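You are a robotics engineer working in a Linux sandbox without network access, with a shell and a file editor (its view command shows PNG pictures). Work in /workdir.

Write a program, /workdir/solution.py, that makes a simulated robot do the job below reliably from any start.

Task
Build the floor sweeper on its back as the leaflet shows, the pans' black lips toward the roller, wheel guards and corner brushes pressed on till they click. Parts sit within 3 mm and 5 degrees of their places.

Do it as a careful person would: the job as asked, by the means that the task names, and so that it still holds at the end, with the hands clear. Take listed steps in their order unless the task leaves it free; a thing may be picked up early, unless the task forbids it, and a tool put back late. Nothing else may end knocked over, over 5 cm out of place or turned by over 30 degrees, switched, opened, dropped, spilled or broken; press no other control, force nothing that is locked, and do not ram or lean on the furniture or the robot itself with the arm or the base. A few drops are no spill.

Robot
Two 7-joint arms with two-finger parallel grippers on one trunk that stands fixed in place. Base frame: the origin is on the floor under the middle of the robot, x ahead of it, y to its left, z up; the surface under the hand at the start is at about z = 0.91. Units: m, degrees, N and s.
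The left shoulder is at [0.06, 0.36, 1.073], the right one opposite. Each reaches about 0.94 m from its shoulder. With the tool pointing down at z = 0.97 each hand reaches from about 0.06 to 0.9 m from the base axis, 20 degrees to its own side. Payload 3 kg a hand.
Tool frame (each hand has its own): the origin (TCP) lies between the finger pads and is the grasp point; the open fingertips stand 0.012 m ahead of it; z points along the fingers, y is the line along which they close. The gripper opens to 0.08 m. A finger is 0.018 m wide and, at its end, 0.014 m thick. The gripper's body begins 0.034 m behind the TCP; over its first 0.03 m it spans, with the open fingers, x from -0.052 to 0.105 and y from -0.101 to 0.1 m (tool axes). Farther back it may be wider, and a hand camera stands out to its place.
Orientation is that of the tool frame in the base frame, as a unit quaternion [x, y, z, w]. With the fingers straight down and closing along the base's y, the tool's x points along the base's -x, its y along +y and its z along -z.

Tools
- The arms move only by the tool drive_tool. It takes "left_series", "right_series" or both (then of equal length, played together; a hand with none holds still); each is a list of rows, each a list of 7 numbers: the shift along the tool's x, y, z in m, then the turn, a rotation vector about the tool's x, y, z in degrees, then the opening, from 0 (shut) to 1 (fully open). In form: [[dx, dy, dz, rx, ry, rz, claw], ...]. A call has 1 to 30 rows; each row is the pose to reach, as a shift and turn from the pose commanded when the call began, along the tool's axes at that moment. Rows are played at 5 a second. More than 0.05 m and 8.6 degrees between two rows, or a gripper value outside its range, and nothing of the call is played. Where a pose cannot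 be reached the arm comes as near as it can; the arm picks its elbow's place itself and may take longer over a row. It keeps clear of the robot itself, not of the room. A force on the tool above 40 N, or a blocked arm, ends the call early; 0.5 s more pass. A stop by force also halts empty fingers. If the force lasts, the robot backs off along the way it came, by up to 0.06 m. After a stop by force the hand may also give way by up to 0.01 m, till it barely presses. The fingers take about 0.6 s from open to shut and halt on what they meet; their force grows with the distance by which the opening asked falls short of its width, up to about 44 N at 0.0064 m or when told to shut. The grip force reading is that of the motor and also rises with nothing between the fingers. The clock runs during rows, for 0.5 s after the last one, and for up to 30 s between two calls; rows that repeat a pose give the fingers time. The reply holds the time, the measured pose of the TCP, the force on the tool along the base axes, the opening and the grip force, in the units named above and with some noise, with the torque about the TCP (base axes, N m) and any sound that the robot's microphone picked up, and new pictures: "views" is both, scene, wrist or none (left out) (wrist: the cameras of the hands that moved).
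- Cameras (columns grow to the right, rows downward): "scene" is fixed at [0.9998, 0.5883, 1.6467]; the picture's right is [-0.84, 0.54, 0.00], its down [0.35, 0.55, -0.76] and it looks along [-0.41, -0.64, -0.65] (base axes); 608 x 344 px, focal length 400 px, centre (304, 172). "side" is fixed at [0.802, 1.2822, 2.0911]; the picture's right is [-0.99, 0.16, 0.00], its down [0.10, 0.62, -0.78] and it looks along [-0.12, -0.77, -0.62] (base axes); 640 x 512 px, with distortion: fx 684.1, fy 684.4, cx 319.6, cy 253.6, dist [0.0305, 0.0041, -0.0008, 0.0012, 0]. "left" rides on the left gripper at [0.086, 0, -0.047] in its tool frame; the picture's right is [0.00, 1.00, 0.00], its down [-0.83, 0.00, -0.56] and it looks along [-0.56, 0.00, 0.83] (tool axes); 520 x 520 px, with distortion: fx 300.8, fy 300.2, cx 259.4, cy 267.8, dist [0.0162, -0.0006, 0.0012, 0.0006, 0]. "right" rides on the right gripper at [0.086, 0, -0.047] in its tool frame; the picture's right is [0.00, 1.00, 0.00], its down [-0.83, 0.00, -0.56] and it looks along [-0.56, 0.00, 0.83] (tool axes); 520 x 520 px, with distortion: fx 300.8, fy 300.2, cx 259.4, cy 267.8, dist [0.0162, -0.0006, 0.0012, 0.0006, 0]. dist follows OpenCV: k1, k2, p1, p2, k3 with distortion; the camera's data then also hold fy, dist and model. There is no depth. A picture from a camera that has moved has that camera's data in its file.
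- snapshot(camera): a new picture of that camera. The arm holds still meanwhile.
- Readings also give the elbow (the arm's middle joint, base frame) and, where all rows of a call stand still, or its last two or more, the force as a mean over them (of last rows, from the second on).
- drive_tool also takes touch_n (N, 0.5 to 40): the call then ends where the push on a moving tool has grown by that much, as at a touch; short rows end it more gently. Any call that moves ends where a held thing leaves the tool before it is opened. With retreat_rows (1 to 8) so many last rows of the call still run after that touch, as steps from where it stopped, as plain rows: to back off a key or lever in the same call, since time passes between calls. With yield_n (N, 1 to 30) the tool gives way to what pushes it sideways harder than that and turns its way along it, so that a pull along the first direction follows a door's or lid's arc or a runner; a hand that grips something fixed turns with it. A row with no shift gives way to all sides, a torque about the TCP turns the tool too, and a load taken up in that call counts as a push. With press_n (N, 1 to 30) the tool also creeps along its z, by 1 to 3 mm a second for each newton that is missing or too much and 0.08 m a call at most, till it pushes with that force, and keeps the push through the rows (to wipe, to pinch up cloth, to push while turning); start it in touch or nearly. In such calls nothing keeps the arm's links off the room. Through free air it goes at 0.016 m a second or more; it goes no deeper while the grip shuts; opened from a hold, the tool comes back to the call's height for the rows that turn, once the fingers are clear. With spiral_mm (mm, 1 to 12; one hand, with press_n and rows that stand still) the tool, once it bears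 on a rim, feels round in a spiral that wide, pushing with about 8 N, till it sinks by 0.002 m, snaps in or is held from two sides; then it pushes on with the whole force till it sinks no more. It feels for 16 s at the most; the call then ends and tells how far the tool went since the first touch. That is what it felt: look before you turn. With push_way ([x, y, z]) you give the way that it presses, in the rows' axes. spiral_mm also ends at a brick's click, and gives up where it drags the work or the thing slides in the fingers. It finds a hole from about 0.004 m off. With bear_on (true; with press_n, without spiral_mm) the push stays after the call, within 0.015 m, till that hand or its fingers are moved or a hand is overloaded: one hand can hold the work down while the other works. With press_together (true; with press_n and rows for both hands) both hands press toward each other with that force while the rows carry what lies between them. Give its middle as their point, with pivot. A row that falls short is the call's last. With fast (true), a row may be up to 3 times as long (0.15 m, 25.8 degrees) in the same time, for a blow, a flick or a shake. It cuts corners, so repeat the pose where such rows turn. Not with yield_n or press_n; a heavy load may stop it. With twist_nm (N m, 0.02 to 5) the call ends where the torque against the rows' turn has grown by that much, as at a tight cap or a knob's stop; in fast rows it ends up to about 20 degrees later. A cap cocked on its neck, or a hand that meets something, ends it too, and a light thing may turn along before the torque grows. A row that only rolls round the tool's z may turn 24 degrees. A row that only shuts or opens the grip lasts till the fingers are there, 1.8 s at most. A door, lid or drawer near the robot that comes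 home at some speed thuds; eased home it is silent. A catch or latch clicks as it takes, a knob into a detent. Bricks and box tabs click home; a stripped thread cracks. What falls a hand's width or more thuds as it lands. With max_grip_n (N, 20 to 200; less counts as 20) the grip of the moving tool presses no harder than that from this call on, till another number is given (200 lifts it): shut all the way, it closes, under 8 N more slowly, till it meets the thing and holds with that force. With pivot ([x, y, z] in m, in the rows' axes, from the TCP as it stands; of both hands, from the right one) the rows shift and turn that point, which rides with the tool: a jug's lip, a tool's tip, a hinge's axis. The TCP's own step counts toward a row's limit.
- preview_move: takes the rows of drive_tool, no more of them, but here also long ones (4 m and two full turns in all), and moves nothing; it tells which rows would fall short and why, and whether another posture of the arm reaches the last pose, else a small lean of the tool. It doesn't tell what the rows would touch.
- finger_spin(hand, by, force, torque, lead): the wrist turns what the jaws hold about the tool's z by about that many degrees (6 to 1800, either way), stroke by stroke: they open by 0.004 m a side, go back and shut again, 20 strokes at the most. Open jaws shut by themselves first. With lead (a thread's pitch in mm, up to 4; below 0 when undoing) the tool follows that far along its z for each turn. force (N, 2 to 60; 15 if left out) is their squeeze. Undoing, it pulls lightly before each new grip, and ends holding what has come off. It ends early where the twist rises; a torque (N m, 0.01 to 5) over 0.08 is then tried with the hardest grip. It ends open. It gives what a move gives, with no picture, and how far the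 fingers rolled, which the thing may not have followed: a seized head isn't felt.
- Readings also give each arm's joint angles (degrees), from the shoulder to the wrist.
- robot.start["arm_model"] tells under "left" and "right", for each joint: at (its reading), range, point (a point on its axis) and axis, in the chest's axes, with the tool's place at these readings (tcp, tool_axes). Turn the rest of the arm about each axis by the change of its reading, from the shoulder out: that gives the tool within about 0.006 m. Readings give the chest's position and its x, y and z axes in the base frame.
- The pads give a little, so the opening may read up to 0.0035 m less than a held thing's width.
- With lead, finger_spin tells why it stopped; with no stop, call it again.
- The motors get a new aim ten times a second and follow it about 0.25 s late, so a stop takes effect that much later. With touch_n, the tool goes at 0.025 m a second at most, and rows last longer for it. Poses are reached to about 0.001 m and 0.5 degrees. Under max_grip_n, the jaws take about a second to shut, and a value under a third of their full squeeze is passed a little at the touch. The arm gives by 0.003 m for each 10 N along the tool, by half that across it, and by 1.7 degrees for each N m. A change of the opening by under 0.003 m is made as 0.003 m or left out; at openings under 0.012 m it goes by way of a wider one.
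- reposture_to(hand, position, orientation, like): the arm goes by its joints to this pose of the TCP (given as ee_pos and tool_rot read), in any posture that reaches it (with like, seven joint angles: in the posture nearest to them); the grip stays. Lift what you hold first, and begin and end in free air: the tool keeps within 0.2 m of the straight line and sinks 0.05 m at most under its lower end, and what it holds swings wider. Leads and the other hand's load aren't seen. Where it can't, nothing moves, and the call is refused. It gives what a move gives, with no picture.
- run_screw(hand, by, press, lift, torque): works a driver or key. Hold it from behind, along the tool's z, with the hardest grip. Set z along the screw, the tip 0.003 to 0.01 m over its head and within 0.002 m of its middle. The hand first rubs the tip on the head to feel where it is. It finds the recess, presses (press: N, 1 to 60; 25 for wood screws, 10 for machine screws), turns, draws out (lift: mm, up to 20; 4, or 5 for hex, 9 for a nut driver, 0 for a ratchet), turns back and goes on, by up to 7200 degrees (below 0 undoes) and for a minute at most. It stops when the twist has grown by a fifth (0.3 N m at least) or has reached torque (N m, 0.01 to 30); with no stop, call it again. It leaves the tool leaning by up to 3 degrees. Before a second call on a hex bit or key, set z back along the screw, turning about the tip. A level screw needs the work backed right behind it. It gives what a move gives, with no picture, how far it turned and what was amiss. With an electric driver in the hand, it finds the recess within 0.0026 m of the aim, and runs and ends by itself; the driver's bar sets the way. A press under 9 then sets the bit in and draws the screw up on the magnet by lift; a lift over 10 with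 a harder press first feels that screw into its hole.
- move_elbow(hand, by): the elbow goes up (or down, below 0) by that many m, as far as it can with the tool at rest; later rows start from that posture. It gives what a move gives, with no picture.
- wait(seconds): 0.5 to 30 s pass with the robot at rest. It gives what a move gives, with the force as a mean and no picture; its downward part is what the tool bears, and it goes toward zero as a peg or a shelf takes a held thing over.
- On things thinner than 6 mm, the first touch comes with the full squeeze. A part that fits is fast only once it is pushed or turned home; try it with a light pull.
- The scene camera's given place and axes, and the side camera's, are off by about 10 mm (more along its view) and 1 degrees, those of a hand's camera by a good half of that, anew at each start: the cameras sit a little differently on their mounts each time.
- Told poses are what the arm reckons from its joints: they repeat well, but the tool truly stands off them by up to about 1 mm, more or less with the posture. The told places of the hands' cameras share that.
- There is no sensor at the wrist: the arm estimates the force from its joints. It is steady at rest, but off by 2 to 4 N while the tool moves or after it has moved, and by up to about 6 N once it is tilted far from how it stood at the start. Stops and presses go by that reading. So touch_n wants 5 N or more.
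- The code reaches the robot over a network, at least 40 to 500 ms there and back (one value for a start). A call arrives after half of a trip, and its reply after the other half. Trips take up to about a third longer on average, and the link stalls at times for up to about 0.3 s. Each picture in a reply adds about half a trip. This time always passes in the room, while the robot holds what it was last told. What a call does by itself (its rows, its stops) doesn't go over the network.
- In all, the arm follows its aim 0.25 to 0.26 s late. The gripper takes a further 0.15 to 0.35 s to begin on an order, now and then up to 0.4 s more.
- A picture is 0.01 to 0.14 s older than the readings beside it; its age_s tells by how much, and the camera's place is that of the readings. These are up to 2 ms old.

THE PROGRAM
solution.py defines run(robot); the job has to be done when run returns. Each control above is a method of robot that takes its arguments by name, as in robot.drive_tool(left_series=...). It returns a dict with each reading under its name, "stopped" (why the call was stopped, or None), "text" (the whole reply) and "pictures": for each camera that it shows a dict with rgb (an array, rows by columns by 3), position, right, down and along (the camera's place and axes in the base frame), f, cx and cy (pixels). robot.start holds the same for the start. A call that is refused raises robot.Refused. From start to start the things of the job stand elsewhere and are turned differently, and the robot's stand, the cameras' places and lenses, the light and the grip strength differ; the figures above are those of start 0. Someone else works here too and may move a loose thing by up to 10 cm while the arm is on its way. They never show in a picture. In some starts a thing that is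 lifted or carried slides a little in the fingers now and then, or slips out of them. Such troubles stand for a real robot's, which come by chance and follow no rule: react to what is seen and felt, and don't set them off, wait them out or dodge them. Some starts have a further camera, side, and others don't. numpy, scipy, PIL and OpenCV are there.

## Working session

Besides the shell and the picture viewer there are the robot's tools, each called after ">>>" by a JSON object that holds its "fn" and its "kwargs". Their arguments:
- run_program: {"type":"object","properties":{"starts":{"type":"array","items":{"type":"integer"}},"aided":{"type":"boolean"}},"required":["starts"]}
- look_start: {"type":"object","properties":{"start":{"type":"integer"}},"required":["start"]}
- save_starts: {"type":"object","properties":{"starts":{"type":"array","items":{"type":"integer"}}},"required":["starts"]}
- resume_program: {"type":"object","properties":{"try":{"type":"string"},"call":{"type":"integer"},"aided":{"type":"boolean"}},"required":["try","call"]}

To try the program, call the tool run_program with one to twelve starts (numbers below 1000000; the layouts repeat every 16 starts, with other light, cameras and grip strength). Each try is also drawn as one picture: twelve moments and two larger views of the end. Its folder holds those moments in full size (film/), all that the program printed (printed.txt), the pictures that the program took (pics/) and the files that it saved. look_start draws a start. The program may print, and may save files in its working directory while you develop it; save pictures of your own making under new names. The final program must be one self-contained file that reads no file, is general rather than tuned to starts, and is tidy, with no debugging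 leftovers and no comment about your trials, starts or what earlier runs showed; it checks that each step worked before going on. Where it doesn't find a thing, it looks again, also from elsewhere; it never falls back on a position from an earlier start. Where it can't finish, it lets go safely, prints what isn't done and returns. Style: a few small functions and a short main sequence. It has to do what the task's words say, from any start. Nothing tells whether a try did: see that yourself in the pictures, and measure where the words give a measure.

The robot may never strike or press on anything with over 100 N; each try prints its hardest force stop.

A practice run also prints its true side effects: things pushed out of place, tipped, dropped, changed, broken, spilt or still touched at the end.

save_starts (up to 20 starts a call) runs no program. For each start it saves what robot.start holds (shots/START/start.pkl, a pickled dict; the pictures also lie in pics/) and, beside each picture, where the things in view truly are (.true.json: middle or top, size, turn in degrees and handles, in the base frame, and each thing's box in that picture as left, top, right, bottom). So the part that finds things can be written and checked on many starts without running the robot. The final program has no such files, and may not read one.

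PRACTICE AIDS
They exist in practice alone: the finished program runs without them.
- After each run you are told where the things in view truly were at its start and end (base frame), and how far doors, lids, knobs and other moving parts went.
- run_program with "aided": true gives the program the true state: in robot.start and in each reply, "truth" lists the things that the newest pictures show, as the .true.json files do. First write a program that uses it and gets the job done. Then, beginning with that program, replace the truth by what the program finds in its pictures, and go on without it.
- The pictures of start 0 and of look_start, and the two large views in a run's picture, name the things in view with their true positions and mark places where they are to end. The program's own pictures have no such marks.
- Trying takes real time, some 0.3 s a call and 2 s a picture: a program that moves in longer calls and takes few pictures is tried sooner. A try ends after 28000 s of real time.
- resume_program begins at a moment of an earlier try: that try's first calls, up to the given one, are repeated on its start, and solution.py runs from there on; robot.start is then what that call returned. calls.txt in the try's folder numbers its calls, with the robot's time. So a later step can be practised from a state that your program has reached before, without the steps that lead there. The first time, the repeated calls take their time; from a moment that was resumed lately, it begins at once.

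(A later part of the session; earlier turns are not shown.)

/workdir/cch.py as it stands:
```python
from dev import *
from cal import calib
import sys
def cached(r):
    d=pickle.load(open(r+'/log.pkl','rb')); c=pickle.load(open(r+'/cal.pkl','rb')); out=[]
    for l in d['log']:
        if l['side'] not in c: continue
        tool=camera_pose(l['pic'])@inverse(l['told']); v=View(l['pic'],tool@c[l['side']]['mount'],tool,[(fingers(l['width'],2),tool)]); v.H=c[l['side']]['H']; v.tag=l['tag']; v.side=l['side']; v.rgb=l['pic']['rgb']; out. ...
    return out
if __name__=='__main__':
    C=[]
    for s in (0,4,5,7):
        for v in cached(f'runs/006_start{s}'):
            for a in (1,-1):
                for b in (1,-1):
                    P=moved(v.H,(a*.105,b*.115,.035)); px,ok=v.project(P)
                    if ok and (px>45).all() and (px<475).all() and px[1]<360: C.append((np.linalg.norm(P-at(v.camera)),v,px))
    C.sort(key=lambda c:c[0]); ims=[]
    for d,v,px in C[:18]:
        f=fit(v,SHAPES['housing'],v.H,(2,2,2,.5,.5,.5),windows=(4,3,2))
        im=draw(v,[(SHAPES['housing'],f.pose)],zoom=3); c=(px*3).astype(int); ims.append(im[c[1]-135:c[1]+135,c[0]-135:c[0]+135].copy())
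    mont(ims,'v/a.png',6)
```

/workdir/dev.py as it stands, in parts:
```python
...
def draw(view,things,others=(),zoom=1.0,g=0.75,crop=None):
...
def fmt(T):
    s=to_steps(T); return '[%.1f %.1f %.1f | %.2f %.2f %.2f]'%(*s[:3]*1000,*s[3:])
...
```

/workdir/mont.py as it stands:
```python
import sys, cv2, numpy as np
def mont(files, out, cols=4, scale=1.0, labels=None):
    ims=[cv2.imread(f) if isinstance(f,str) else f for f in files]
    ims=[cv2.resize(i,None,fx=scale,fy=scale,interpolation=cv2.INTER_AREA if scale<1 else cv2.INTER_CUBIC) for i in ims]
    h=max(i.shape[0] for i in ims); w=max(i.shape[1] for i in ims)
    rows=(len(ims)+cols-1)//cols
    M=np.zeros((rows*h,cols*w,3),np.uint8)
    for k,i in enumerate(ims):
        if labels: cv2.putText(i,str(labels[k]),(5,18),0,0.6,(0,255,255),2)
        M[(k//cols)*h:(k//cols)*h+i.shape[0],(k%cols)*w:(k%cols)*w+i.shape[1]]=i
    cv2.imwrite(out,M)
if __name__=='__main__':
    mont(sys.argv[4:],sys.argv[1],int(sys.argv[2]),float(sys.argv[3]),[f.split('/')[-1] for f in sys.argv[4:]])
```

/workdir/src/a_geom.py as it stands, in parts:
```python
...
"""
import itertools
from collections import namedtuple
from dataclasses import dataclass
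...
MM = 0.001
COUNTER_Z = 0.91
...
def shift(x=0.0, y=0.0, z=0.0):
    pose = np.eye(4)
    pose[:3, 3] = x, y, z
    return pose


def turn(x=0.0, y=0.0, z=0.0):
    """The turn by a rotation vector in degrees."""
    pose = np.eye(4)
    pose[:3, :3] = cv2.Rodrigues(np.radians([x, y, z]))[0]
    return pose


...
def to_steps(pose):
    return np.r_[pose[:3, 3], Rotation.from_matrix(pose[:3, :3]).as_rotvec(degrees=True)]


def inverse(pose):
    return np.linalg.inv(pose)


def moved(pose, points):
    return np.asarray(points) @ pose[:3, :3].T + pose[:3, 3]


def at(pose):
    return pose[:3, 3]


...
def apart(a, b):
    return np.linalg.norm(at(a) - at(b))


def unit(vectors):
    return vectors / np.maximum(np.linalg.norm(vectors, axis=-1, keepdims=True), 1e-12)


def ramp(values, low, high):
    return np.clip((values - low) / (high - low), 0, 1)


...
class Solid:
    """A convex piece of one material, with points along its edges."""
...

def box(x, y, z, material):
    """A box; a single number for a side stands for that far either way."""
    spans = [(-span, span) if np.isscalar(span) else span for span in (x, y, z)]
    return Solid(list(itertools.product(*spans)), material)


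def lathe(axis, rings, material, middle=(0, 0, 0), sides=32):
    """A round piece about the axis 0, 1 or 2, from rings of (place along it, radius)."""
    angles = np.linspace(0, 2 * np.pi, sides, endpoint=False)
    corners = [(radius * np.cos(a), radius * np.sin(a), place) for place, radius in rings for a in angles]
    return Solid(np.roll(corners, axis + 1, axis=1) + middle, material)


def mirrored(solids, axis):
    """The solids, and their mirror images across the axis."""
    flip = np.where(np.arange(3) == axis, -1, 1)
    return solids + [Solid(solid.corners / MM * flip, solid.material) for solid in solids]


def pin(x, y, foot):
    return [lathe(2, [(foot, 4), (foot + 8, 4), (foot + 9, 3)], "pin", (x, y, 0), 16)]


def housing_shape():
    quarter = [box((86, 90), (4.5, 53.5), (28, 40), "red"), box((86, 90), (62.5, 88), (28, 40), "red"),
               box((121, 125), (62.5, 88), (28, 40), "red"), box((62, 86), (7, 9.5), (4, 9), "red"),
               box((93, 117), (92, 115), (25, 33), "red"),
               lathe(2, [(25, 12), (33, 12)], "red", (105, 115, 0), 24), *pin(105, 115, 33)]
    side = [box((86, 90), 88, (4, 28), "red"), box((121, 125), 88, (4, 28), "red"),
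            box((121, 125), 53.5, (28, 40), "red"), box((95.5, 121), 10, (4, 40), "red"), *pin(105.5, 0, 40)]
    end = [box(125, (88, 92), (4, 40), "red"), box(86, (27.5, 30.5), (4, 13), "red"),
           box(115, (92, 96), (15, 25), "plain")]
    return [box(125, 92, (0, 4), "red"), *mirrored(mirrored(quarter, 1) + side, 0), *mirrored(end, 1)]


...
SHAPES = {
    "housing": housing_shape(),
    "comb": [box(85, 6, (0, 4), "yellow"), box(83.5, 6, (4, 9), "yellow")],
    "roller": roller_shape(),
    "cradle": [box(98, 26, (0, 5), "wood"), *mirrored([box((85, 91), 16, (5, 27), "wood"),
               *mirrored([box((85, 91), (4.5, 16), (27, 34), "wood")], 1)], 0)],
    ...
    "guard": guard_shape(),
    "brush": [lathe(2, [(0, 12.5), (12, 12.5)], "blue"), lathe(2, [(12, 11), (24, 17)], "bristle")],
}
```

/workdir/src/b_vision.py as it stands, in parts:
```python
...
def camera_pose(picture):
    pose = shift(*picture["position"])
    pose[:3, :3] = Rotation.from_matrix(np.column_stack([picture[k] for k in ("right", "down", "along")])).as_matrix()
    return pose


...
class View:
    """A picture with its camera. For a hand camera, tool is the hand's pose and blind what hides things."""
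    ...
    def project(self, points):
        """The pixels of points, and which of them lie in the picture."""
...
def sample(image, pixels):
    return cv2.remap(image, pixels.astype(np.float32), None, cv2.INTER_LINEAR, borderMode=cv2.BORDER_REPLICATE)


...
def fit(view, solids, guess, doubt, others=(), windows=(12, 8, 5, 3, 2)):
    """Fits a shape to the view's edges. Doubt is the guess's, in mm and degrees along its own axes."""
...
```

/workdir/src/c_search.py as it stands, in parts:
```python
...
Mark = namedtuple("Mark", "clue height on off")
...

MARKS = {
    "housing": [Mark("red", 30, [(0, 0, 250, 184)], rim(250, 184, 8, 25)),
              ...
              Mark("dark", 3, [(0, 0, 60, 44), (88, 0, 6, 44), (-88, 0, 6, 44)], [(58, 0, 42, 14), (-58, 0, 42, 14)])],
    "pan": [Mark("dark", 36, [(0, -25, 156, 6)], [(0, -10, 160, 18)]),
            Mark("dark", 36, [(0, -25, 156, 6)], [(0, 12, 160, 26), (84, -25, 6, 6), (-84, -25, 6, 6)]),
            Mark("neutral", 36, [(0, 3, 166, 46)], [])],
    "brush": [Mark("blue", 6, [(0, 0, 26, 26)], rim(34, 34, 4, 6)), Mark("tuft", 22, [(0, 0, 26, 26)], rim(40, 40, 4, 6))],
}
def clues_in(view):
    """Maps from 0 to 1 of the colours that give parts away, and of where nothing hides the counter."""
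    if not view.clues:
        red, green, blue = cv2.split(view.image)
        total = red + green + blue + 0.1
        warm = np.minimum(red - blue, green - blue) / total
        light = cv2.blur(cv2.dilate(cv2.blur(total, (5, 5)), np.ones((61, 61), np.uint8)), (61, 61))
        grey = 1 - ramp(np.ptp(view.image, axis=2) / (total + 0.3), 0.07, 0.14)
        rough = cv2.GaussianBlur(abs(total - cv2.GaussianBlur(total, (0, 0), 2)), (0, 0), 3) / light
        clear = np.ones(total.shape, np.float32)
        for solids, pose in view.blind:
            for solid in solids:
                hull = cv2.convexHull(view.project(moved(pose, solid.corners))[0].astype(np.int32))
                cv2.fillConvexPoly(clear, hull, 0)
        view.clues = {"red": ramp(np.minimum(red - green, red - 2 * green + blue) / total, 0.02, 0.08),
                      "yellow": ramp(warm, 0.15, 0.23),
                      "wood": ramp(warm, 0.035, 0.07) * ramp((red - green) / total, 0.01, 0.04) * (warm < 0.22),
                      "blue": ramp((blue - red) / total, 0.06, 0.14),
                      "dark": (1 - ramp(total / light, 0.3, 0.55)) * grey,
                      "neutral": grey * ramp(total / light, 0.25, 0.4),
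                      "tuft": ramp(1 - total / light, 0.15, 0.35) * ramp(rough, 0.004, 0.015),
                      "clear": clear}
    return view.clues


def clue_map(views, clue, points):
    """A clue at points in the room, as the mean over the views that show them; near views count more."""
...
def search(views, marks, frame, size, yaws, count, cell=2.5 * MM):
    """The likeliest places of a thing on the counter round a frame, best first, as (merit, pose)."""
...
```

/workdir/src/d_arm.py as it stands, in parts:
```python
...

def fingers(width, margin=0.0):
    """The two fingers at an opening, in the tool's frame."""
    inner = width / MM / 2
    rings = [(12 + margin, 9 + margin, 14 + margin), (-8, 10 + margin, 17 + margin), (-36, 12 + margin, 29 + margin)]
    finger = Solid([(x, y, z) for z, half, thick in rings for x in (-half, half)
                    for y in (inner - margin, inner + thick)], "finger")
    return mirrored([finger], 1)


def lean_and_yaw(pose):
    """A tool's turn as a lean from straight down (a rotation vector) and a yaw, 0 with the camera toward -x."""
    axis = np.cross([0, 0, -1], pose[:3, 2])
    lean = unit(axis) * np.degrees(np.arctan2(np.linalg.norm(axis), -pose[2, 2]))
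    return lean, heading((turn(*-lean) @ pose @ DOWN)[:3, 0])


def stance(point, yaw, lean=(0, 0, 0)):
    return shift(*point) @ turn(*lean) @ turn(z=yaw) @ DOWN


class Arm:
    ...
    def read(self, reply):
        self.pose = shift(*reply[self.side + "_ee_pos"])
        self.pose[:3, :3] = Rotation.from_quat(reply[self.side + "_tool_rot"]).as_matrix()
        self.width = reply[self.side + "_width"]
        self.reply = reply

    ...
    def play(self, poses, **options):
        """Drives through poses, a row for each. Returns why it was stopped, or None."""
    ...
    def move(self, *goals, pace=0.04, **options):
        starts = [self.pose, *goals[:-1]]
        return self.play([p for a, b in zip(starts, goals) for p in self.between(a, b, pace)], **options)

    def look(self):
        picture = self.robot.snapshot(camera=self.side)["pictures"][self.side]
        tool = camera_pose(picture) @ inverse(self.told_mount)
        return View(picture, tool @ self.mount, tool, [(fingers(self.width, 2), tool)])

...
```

View /workdir/v/a.png

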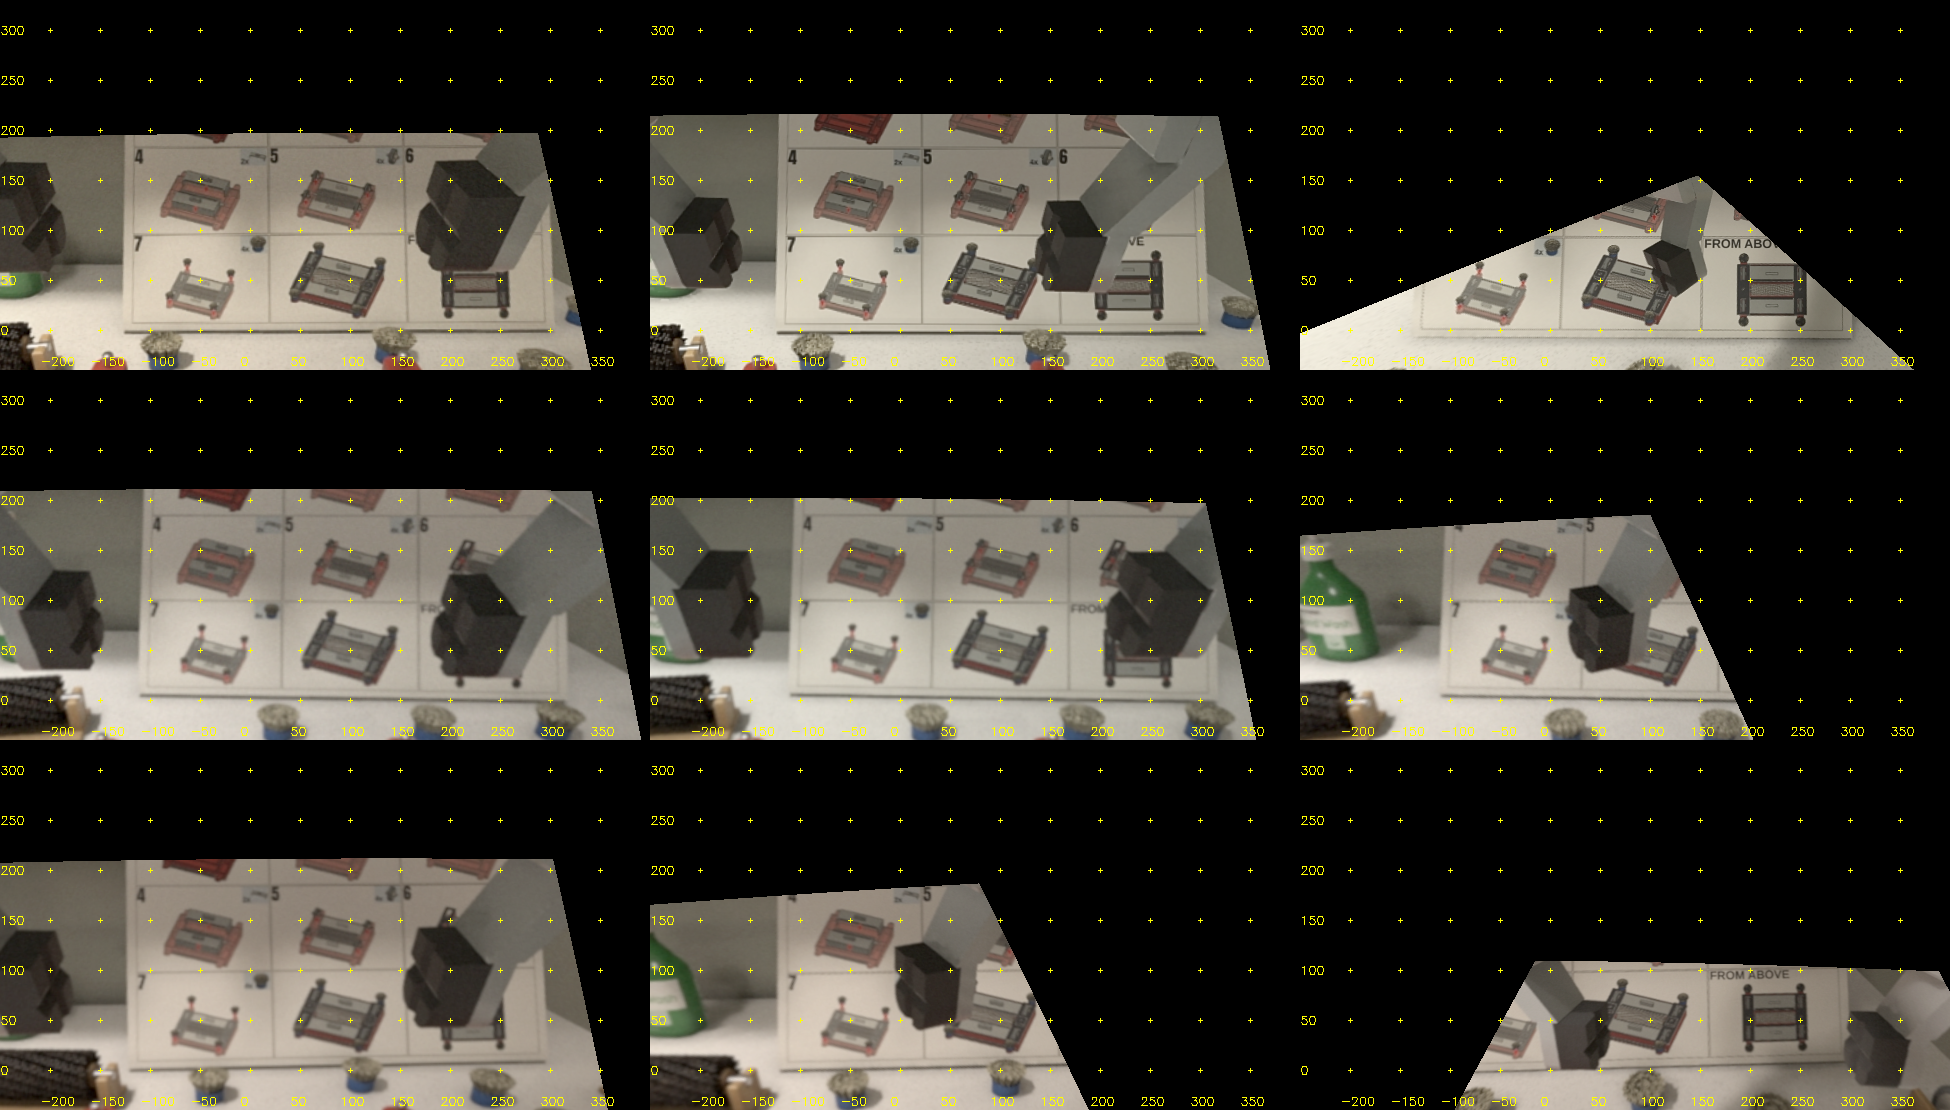

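```bash
cd /workdir && python3 - <<'E'
import re
def sub(f,a,b):
    s=open(f).read(); assert a in s,(f,a); open(f,'w').write(s.replace(a,b))
f='src/a_geom.py'
sub(f,'''    return [lathe(2, [(foot, 4), (foot + 8, 4), (foot + 9, 3)], "pin", (x, y, 0), 16)]''',
'''    return [lathe(2, [(foot, 4), (foot + 7.5, 4)], "plain", (x, y, 0), 12),
            lathe(2, [(foot + 7.5, 4), (foot + 8.7, 3.5)], "pin", (x, y, 0), 16)]''')
sub(f,'''               box((93, 117), (92, 115), (25, 33), "red"),
               lathe(2, [(25, 12), (33, 12)], "red", (105, 115, 0), 24), *pin(105, 115, 33)]''',
'''               box((94, 116), (92, 116), (30, 33), "red"),
               lathe(2, [(30, 11), (33, 11)], "red", (105, 116, 0), 24), *pin(105, 115, 33)]''')
sub(f,'box(115, (92, 96), (15, 25), "plain")]','box(119, (92, 96), (11, 24), "plain")]')
sub(f,'''"bristle")],
}''','''"bristle")],
    "leaflet": [Solid([(x, y, z) for x in (-212, 212) for y, z in ((-2, 0), (135, 268), (170, 0))], "plain"),
                box(600, (175, 300), (0, 500), "plain")],
    "bottle": [lathe(2, [(0, 40), (170, 40)], "plain", sides=12)],
}''')
sub(f,'''def box(x, y, z, material):''','''def gap(things, others):
    """The least distance between two lists of (solids, pose), as far as it is under 2 cm."""
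    least = 0.02
    for (solids, pose), (other_solids, other_pose) in itertools.product(things, others):
        there = inverse(other_pose) @ pose
        middles = moved(there, [solid.middle for solid in solids])
        for b in other_solids:
            for a, distance in zip(solids, b.distance(middles)):
                if distance - a.radius < least:
                    least = min(least, b.distance(moved(there, a.edges[:, :3])).min(),
                                a.distance(moved(inverse(there), b.corners)).min())
    return least


def lowest(things):
    """The height of the lowest point of a list of (solids, pose) over the counter."""
    return min(moved(pose, solid.corners)[:, 2].min() for solids, pose in things for solid in solids) - COUNTER_Z


def box(x, y, z, material):''')
f='src/c_search.py'
sub(f,'''MARKS = {''','''def leaflet_marks():
    """The two lower rows of figures on the leaning sheet, and the blank paper between them."""
    rows = [("ink", 30), ("ink", 58), ("ink", 115), ("ink", 143), ("paper", 8), ("paper", 87), ("paper", 170)]
    return [Mark(clue, up * 0.89, [(x, up * 0.45, 56, 4) for x in (-136, 0, 136)],
                 [(x, up * 0.45, 24, 4) for x in (-68, 68) if clue == "ink"]) for clue, up in rows]


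MARKS = {
    "leaflet": leaflet_marks(),
    "bottle": [Mark("green", 20, [(0, 0, 50, 50)], []), Mark("green", 100, [(0, 0, 50, 50)], [])],''')
sub(f,'''        view.clues = {"red"''','''        ink = np.maximum(ramp(1 - total / light, 0.1, 0.25), 1 - grey)
        view.clues = {"ink": ink, "paper": 1 - ink, "green": ramp((green - np.maximum(red, blue)) / total, 0.05, 0.12),
                      "red"''')
f='src/d_arm.py'
s=open(f).read()
a=s.index('def fingers'); b=s.index('def lean_and_yaw')
s=s[:a]+'''HAND = [Solid([(a * x, b * 102, z) for x, z in ((18, -34), (22, -70), (32, -110)) for a in (1, -1) for b in (1, -1)], "finger"),
        box((-52, -20), 17, (-80, -42), "finger"), box((70, 107), 16, (-84, -47), "finger"),
        lathe(2, [(-110, 46), (-290, 46)], "finger", sides=8)]


@functools.cache
def fingers(width, margin=0.0):
    """The two fingers at an opening, in the tool's frame."""
    inner = width / MM / 2
    rings = [(12 + margin, 9 + margin, 14 + margin), (-5, 9 + margin, 15 + margin), (-20, 11 + margin, 27 + margin),
             (-36, 11 + margin, 27 + margin)]
    pieces = [Solid([(x, y, z) for z, half, thick in pair for x in (-half, half)
                     for y in (inner - margin, inner + thick)], "finger") for pair in (rings[:2], rings[1:])]
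    return mirrored(pieces, 1)


'''+s[b:]
a=s.index('    def look(self)')
s=s[:a]+'''    def settle(self, goal):
        """Moves to a pose near by, and takes out what the arm falls short."""
        for _ in range(3):
            miss = to_steps(inverse(goal) @ self.pose)
            if (np.linalg.norm(miss[:3]) < 0.3 * MM and np.linalg.norm(miss[3:]) < 0.15) or self.move(goal):
                break

    def grip(self, opening):
        self.opening = opening
        self.play([self.pose] * 2)

    def view(self, picture, margin=1.5):
        tool = camera_pose(picture) @ inverse(self.told_mount)
        return View(picture, tool @ self.mount, tool, [(fingers(round(self.width, 3), margin), tool)])

    def picture(self):
        return self.robot.snapshot(camera=self.side)["pictures"][self.side]

    def look(self):
        return self.view(self.picture())

    def parked(self):
        bearing = 70 * self.outward
        return stance(self.shoulder + moved(turn(z=bearing), (0.32, 0, 0.02)), bearing)
'''
open(f,'w').write(s)
sub('src/a_geom.py','import itertools\n','import functools\nimport itertools\n')
E
cat > t2.py <<'E'
from dev import *
from cch import cached
for s in (0,4,5,7):
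    V=cached(f'runs/006_start{s}'); H=V[0].H
    for kind,yaws in (('leaflet',np.arange(-10,11,2)),('bottle',[0])):
        t=time.time(); F=search(V,MARKS[kind],H@shift(0.0,0.2),(0.5,0.3),yaws,2); t=time.time()-t
        print(s,kind,'%.1fs'%t,['%.2f %s'%(m,fmt(inverse(H)@T)) for m,T in F])
    ims=[]
    for kind,n,yaws,z in (('comb',1,np.arange(-90,90,4),0),('roller',1,np.arange(-90,90,6),30),('rack',1,np.arange(-90,90,4),0),('guard',2,np.arange(-90,90,5),0),('pan',2,np.arange(-180,180,6),0),('brush',4,[0],0)):
        t=time.time(); F=search(V,MARKS[kind],H@shift(0.04,0.05),(0.48,0.33),yaws,n+3,3.5*MM); t=time.time()-t
        o=[]
        for m,T in F:
            T=T@shift(z=z*MM); C=np.vstack([x.corners for x in SHAPES[kind]])
            vs=sorted(V,key=lambda v:-(v.project(moved(T,C))[1].mean())*sample(clues_in(v)['clear'],v.project(at(T)[None,None])[0])[0,0]*abs(unit(at(T)-at(v.camera))[2])**2/apart(v.camera,T))[:3]
            fs=[fit(v,SHAPES[kind],T,(5,5,.5,.3,.3,4),[(SHAPES['housing'],H)]) for v in vs]
            o.append('%.2f(%d,%d):%s'%(m,*(at(inverse(H)@T)[:2]*1000),'/'.join('%d'%(f.score*100) for f in fs)))
        print(s,kind,'%.1fs'%t,*o)
E
python3 t2.py
```

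```text
0 leaflet 8.5s ['0.50 [102.5 220.0 0.0 | 0.00 -0.00 -2.00]', '0.45 [245.0 52.5 0.0 | -0.00 -0.00 -10.00]']
0 bottle 1.1s ['0.71 [-262.5 310.0 0.0 | 0.00 0.00 -0.00]', '0.66 [-280.0 330.0 0.0 | 0.00 0.00 -0.00]']
0 comb 2.3s 0.30(-250,63):52/0/90 0.23(-226,59):34/89/5 0.20(-198,59):29/0/71 0.20(-279,63):38/0/45
0 roller 1.4s 0.59(-250,122):54/47/83 0.48(274,-62):63/38/66 0.48(-258,147):49/22/26 0.44(277,-38):39/63/64
0 rack 1.5s 0.80(354,-17):85/91/98 0.69(354,-45):59/72/67 0.69(354,10):61/54/64 0.62(358,35):52/48/63
0 guard 3.0s 0.84(267,-52):81/96/86 0.80(179,-59):83/53/98 0.48(-408,353):21/21/17 0.47(263,-76):43/51/54 0.41(267,-24):40/49/40
0 pan 6.9s 0.78(-272,3):79/53/70 0.77(-261,175):36/35/44 0.74(-240,-160):30/42/38 0.72(-271,-45):22/39/41 0.70(-236,178):26/27/43
0 brush 0.5s 0.43(340,245):76/83/78 0.38(-72,164):61/57/73 0.37(225,133):60/79/85 0.36(123,171):78/67/77 0.22(354,224):21/20/16 0.11(-9,343):17/17/3 0.07(-58,143):11/16/9
4 leaflet 7.1s ['0.46 [95.0 245.0 0.0 | -0.00 -0.00 -8.00]', '0.44 [-37.5 267.5 0.0 | -0.00 -0.00 -2.00]']
4 bottle 0.8s ['0.66 [-272.5 327.5 0.0 | -0.00 -0.00 -0.00]', '0.56 [-250.0 315.0 0.0 | -0.00 -0.00 -0.00]']
4 comb 2.1s 0.68(-250,112):62/59/76 0.56(-275,115):45/43/80 0.55(-222,112):40/37/0 0.47(-299,112):40/36/80
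4 roller 1.3s 0.81(-208,185):71/56/100 0.66(-233,189):57/94/83 0.59(-180,185):62/100/34 0.50(-257,192):53/68/58
4 rack 1.4s 0.74(340,49):89/98/58 0.67(340,21):65/71/43 0.62(340,77):56/70/65 0.59(340,105):50/72/59
4 guard 2.8s 0.84(260,-34):64/100/95 0.81(176,-13):84/90/99 0.49(256,-10):31/50/25 0.44(-408,357):14/29/16 0.42(-278,210):15/25/27
4 pan 6.2s 0.88(-212,227):35/33/37 0.80(-240,227):20/0/38 0.78(-184,227):30/32/35 0.74(-331,140):28/30/58 0.74(-327,112):28/18/76
4 brush 0.3s 0.40(204,182):69/55/64 0.39(-33,189):70/85/65 0.39(102,206):63/67/68 0.31(225,115):58/51/61 0.09(-19,168):9/2/10 0.05(88,185):5/8/7 0.04(200,112):14/7/15
5 leaflet 7.2s ['0.46 [112.5 225.0 0.0 | -0.00 -0.00 -4.00]', '0.45 [247.5 72.5 -0.0 | -0.00 -0.00 2.00]']
5 bottle 0.8s ['0.73 [-292.5 300.0 -0.0 | -0.00 -0.00 0.00]', '0.61 [-290.0 275.0 -0.0 | -0.00 -0.00 0.00]']
5 comb 1.9s 0.69(-250,203):60/64/100 0.57(-275,196):55/50/39 0.56(-222,210):40/40/100 0.44(-194,217):34/38/100
5 roller 1.3s 0.79(-261,122):88/55/83 0.62(-236,126):67/40/74 0.57(-289,122):66/54/71 0.55(-401,297):43/55/39
5 rack 1.5s 0.81(351,70):81/95/79 0.74(354,45):59/66/38 0.71(347,94):56/72/62 0.66(358,21):54/72/40
5 guard 2.8s 0.91(274,-27):75/97/77 0.82(186,-13):69/61/99 0.48(-419,343):34/41/32 0.44(274,-55):34/53/69 0.44(274,0):53/44/40
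5 pan 6.2s 0.86(372,241):14/32/0 0.83(375,206):17/41/0 0.81(-264,164):44/39/30 0.81(368,266):22/45/24 0.77(379,182):15/31/48
5 brush 0.5s 0.40(176,182):65/72/80 0.37(32,178):67/53/68 0.36(172,119):45/78/68 0.32(249,119):67/75/80 0.09(155,168):7/8/14 0.08(151,105):11/15/26 0.07(274,122):12/22/6
7 leaflet 6.5s ['0.46 [272.5 160.0 0.0 | -0.00 -0.00 8.00]', '0.44 [255.0 182.5 0.0 | -0.00 -0.00 -10.00]']
7 bottle 0.8s ['0.77 [-252.5 340.0 0.0 | 0.00 -0.00 0.00]', '0.63 [-230.0 327.5 0.0 | 0.00 -0.00 0.00]']
7 comb 1.9s 0.72(-254,101):56/45/83 0.61(-278,98):42/39/81 0.58(-226,101):41/27/1 0.50(-307,98):34/33/88
7 roller 1.4s 0.73(-240,182):62/63/100 0.54(-363,350):43/38/47 0.52(-216,185):37/47/100 0.49(-366,98):35/40/47
7 rack 1.5s 0.70(337,7):82/88/85 0.63(333,-17):53/69/52 0.61(337,35):61/54/47 0.55(340,59):51/65/42
7 guard 2.8s 0.77(263,-3):68/90/98 0.77(190,-38):88/54/100 0.48(-387,357):14/21/16 0.42(267,21):36/44/43 0.41(-314,203):16/20/30
7 pan 6.1s 0.84(-243,227):37/31/30 0.77(337,-171):14/8/14 0.76(-219,231):28/0/27 0.76(403,189):13/33/26 0.76(-268,224):32/42/0
7 brush 0.5s 0.43(151,175):71/57/68 0.39(22,175):62/48/74 0.39(256,178):70/71/84 0.32(382,210):66/48/0 0.07(368,189):16/24/0 0.06(134,157):12/13/11 0.04(242,157):11/7/11
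```

```bash
cd /workdir && cat > t2.py <<'E'
from dev import *
from cch import cached
ims=[]
for s in (4,5,7):
    V=cached(f'runs/006_start{s}'); H=V[0].H
    P=moved(H,(-0.26,-0.05,0.036))
    vs=sorted(V,key=lambda v:-np.mean([v.project(moved(H,(-0.26,y,0.036)))[1] for y in(-.15,-.1,-.05,0,0.03)])*abs(unit(P-at(v.camera))[2])**2/np.linalg.norm(at(v.camera)-P))[:3]
    for v in vs: ims.append(v.rgb[...,::-1].copy())
    xs=np.arange(-0.45,0.07,0.001); ys=np.arange(0.27,-0.25,-0.001); G=moved(H,np.stack([*np.meshgrid(xs,ys),np.full((520,520),0.036)],-1)[:520,:520])
    ims.append((np.dstack([clue_map(V,c,G) for c in('dark','dark','neutral')])*255).astype(np.uint8))
mont(ims,'v/a.png',4,0.8)
E
sed -i 's/xs=np.arange(-0.45,0.07,0.001); ys=np.arange(0.27,-0.25,-0.001)/xs=np.linspace(-0.45,0.07,520); ys=np.linspace(0.27,-0.25,520)/' t2.py; python3 t2.py
```

```text
(no output)
```

View /workdir/v/a.png

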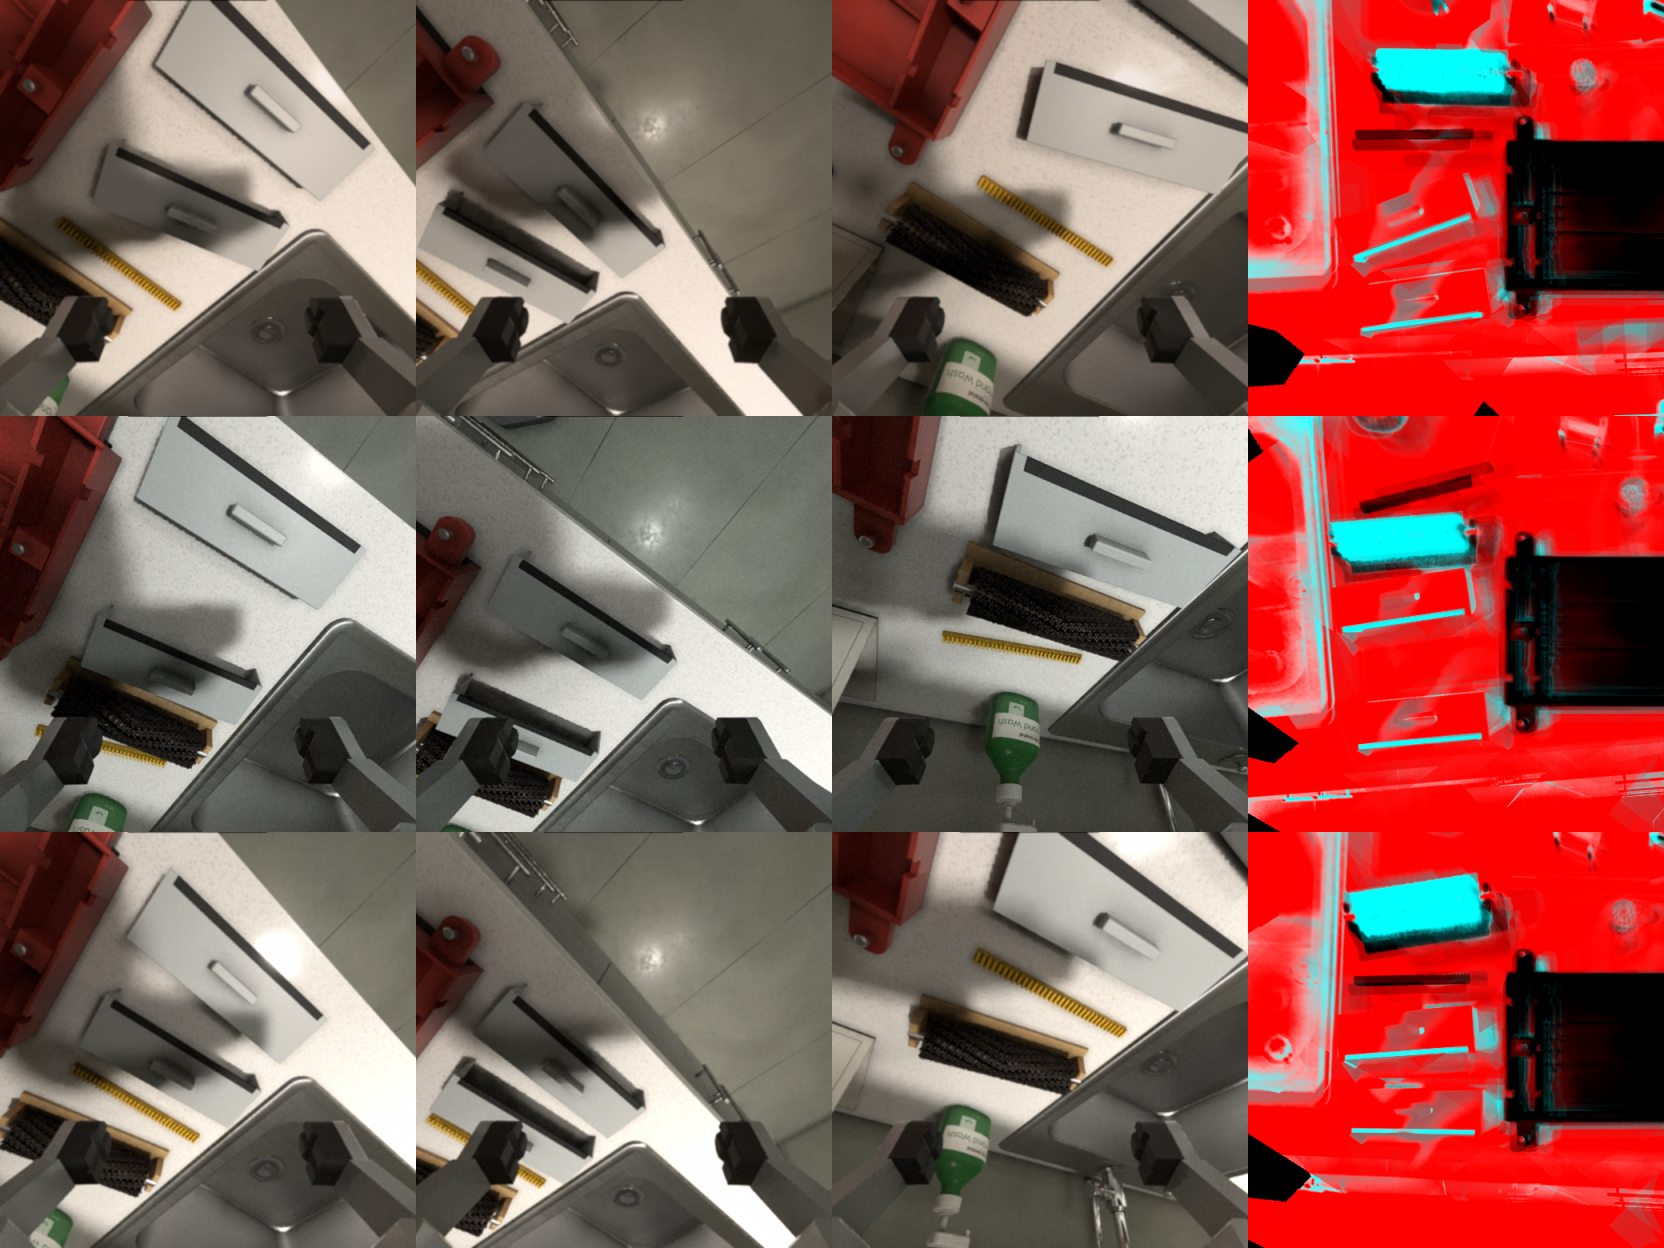

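```bash
cd /workdir && python3 - <<'E'
def sub(f,a,b):
    s=open(f).read(); assert a in s,(f,a); open(f,'w').write(s.replace(a,b))
f='src/c_search.py'
s=open(f).read(); a=s.index('    "pan": [Mark'); b=s.index('    "brush": [Mark')
s=s[:a]+'    "pan": [Mark("dark", 36, [(0, 0, 154, 4)], [(0, 13, 160, 10), (0, -13, 160, 10), (88, 0, 10, 14), (-88, 0, 10, 14)])],\n'+s[b:]
s=s.replace('''                      "neutral": grey * ramp(total / light, 0.25, 0.4),\n''','')
s=s.replace('[(x, up * 0.45, 24, 4) for x in (-68, 68) if clue == "ink"]','[(x, up * 0.45, 18, 4) for x in (-195, -68, 68, 195) if clue == "ink"]')
open(f,'w').write(s)
E
cat > t2.py <<'E'
from dev import *
from cch import cached
ims=[]
for s in (0,4,5,7):
    V=cached(f'runs/006_start{s}'); H=V[0].H
    W=[v for v in V if v.camera[:3,2]@H[:3,1]>0.7]
    for v in W:
        t=time.time(); F=search([v],MARKS['leaflet'],H@shift(0.0,0.2),(0.5,0.2),np.arange(-10,11,2),2,3*MM); t=time.time()-t
        print(s,'%.1fs'%t,['%.2f %s'%(m,fmt(inverse(H)@T)) for m,T in F])
    t=time.time(); F=search(V,MARKS['pan'],H@shift(0.04,0.05),(0.48,0.33),np.arange(-90,90,3),5,3*MM); t=time.time()-t
    o=[]
    for m,T0 in F:
      for a in (0,180):
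            T=T0@turn(z=a)@shift(y=0.025); kind='pan'; C=np.vstack([x.corners for x in SHAPES[kind]])
            vs=sorted(V,key=lambda v:-(v.project(moved(T,C))[1].mean())**3*sample(clues_in(v)['clear'],v.project(at(T)[None,None])[0])[0,0]*abs(unit(at(T)-at(v.camera))[2])**2/apart(v.camera,T))[:3]
            fs=[fit(v,SHAPES[kind],T,(5,5,.5,.3,.3,4),[(SHAPES['housing'],H)]) for v in vs]
            o.append('%.2f(%d,%d):%s'%(m,*(at(inverse(H)@T)[:2]*1000),'/'.join('%d'%(f.score*100) for f in fs)))
            if m>0.6 and a==0 and len(ims)<12 and s in (4,5): ims+=[draw(v,[(SHAPES[kind],f.pose)],zoom=1.5,crop=450) for v,f in zip(vs,fs)]
    print(s,'%.1fs'%t,*o)
mont(ims,'v/a.png',4)
E
python3 t2.py
```

```text
0 2.2s ['0.61 [-38.0 240.0 0.0 | -0.00 0.00 -6.00]', '0.56 [-35.0 264.0 0.0 | -0.00 0.00 -6.00]']
0 2.2s ['0.54 [-35.0 243.0 0.0 | 0.00 -0.00 -2.00]', '0.50 [103.0 231.0 0.0 | 0.00 -0.00 4.00]']
0 4.2s 0.80(-246,-111):74/85/92 0.80(-243,-160):28/42/45 0.70(-270,5):79/53/70 0.70(-267,-43):18/38/41 0.67(-222,-108):44/83/64 0.67(-219,-157):41/26/49 0.63(-273,-111):39/49/52 0.63(-270,-160):31/39/46 0.61(-294,2):46/35/65 0.61(-291,-46):18/37/52
4 2.0s ['0.57 [-35.0 270.0 0.0 | -0.00 -0.00 -10.00]', '0.55 [-23.0 291.0 0.0 | -0.00 -0.00 -2.00]']
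4 3.5s 0.70(-236,-108):75/70/90 0.70(-229,-157):17/47/33 0.70(-256,-4):73/61/68 0.70(-239,-51):26/31/38 0.57(231,293):37/20/22 0.57(280,280):27/20/10 0.57(-260,-111):38/38/53 0.57(-253,-160):19/16/40 0.57(237,317):38/30/27 0.57(286,304):23/9/27
5 2.1s ['0.51 [-20.0 255.0 0.0 | -0.00 0.00 -6.00]', '0.48 [-17.0 291.0 0.0 | -0.00 -0.00 -10.00]']
5 2.2s ['0.56 [-23.0 255.0 0.0 | -0.00 -0.00 2.00]', '0.53 [-35.0 291.0 0.0 | -0.00 -0.00 -10.00]']
5 4.5s 0.77(-260,38):81/81/63 0.77(-253,-10):26/25/36 0.76(-232,-111):77/70/91 0.76(-227,-160):51/31/53 0.72(-256,-114):44/44/83 0.72(-251,-163):42/28/25 0.68(421,249):49/0/0 0.68(372,246):11/39/0 0.61(418,274):51/13/16 0.61(369,269):16/24/20
7 2.0s ['0.47 [-23.0 273.0 0.0 | -0.00 -0.00 -10.00]', '0.44 [-20.0 249.0 0.0 | -0.00 -0.00 -10.00]']
7 2.0s ['0.44 [-20.0 291.0 0.0 | -0.00 -0.00 -10.00]', '0.42 [-17.0 264.0 -0.0 | 0.00 -0.00 2.00]']
7 3.8s 0.67(-252,17):78/76/87 0.67(-249,-31):24/34/50 0.61(399,189):14/32/46 0.61(448,186):30/23/0 0.61(-244,-80):71/81/91 0.61(-245,-130):38/40/29 0.60(49,318):13/34/30 0.60(96,303):36/45/48 0.57(339,-174):14/9/9 0.57(364,-217):5/12/13
```

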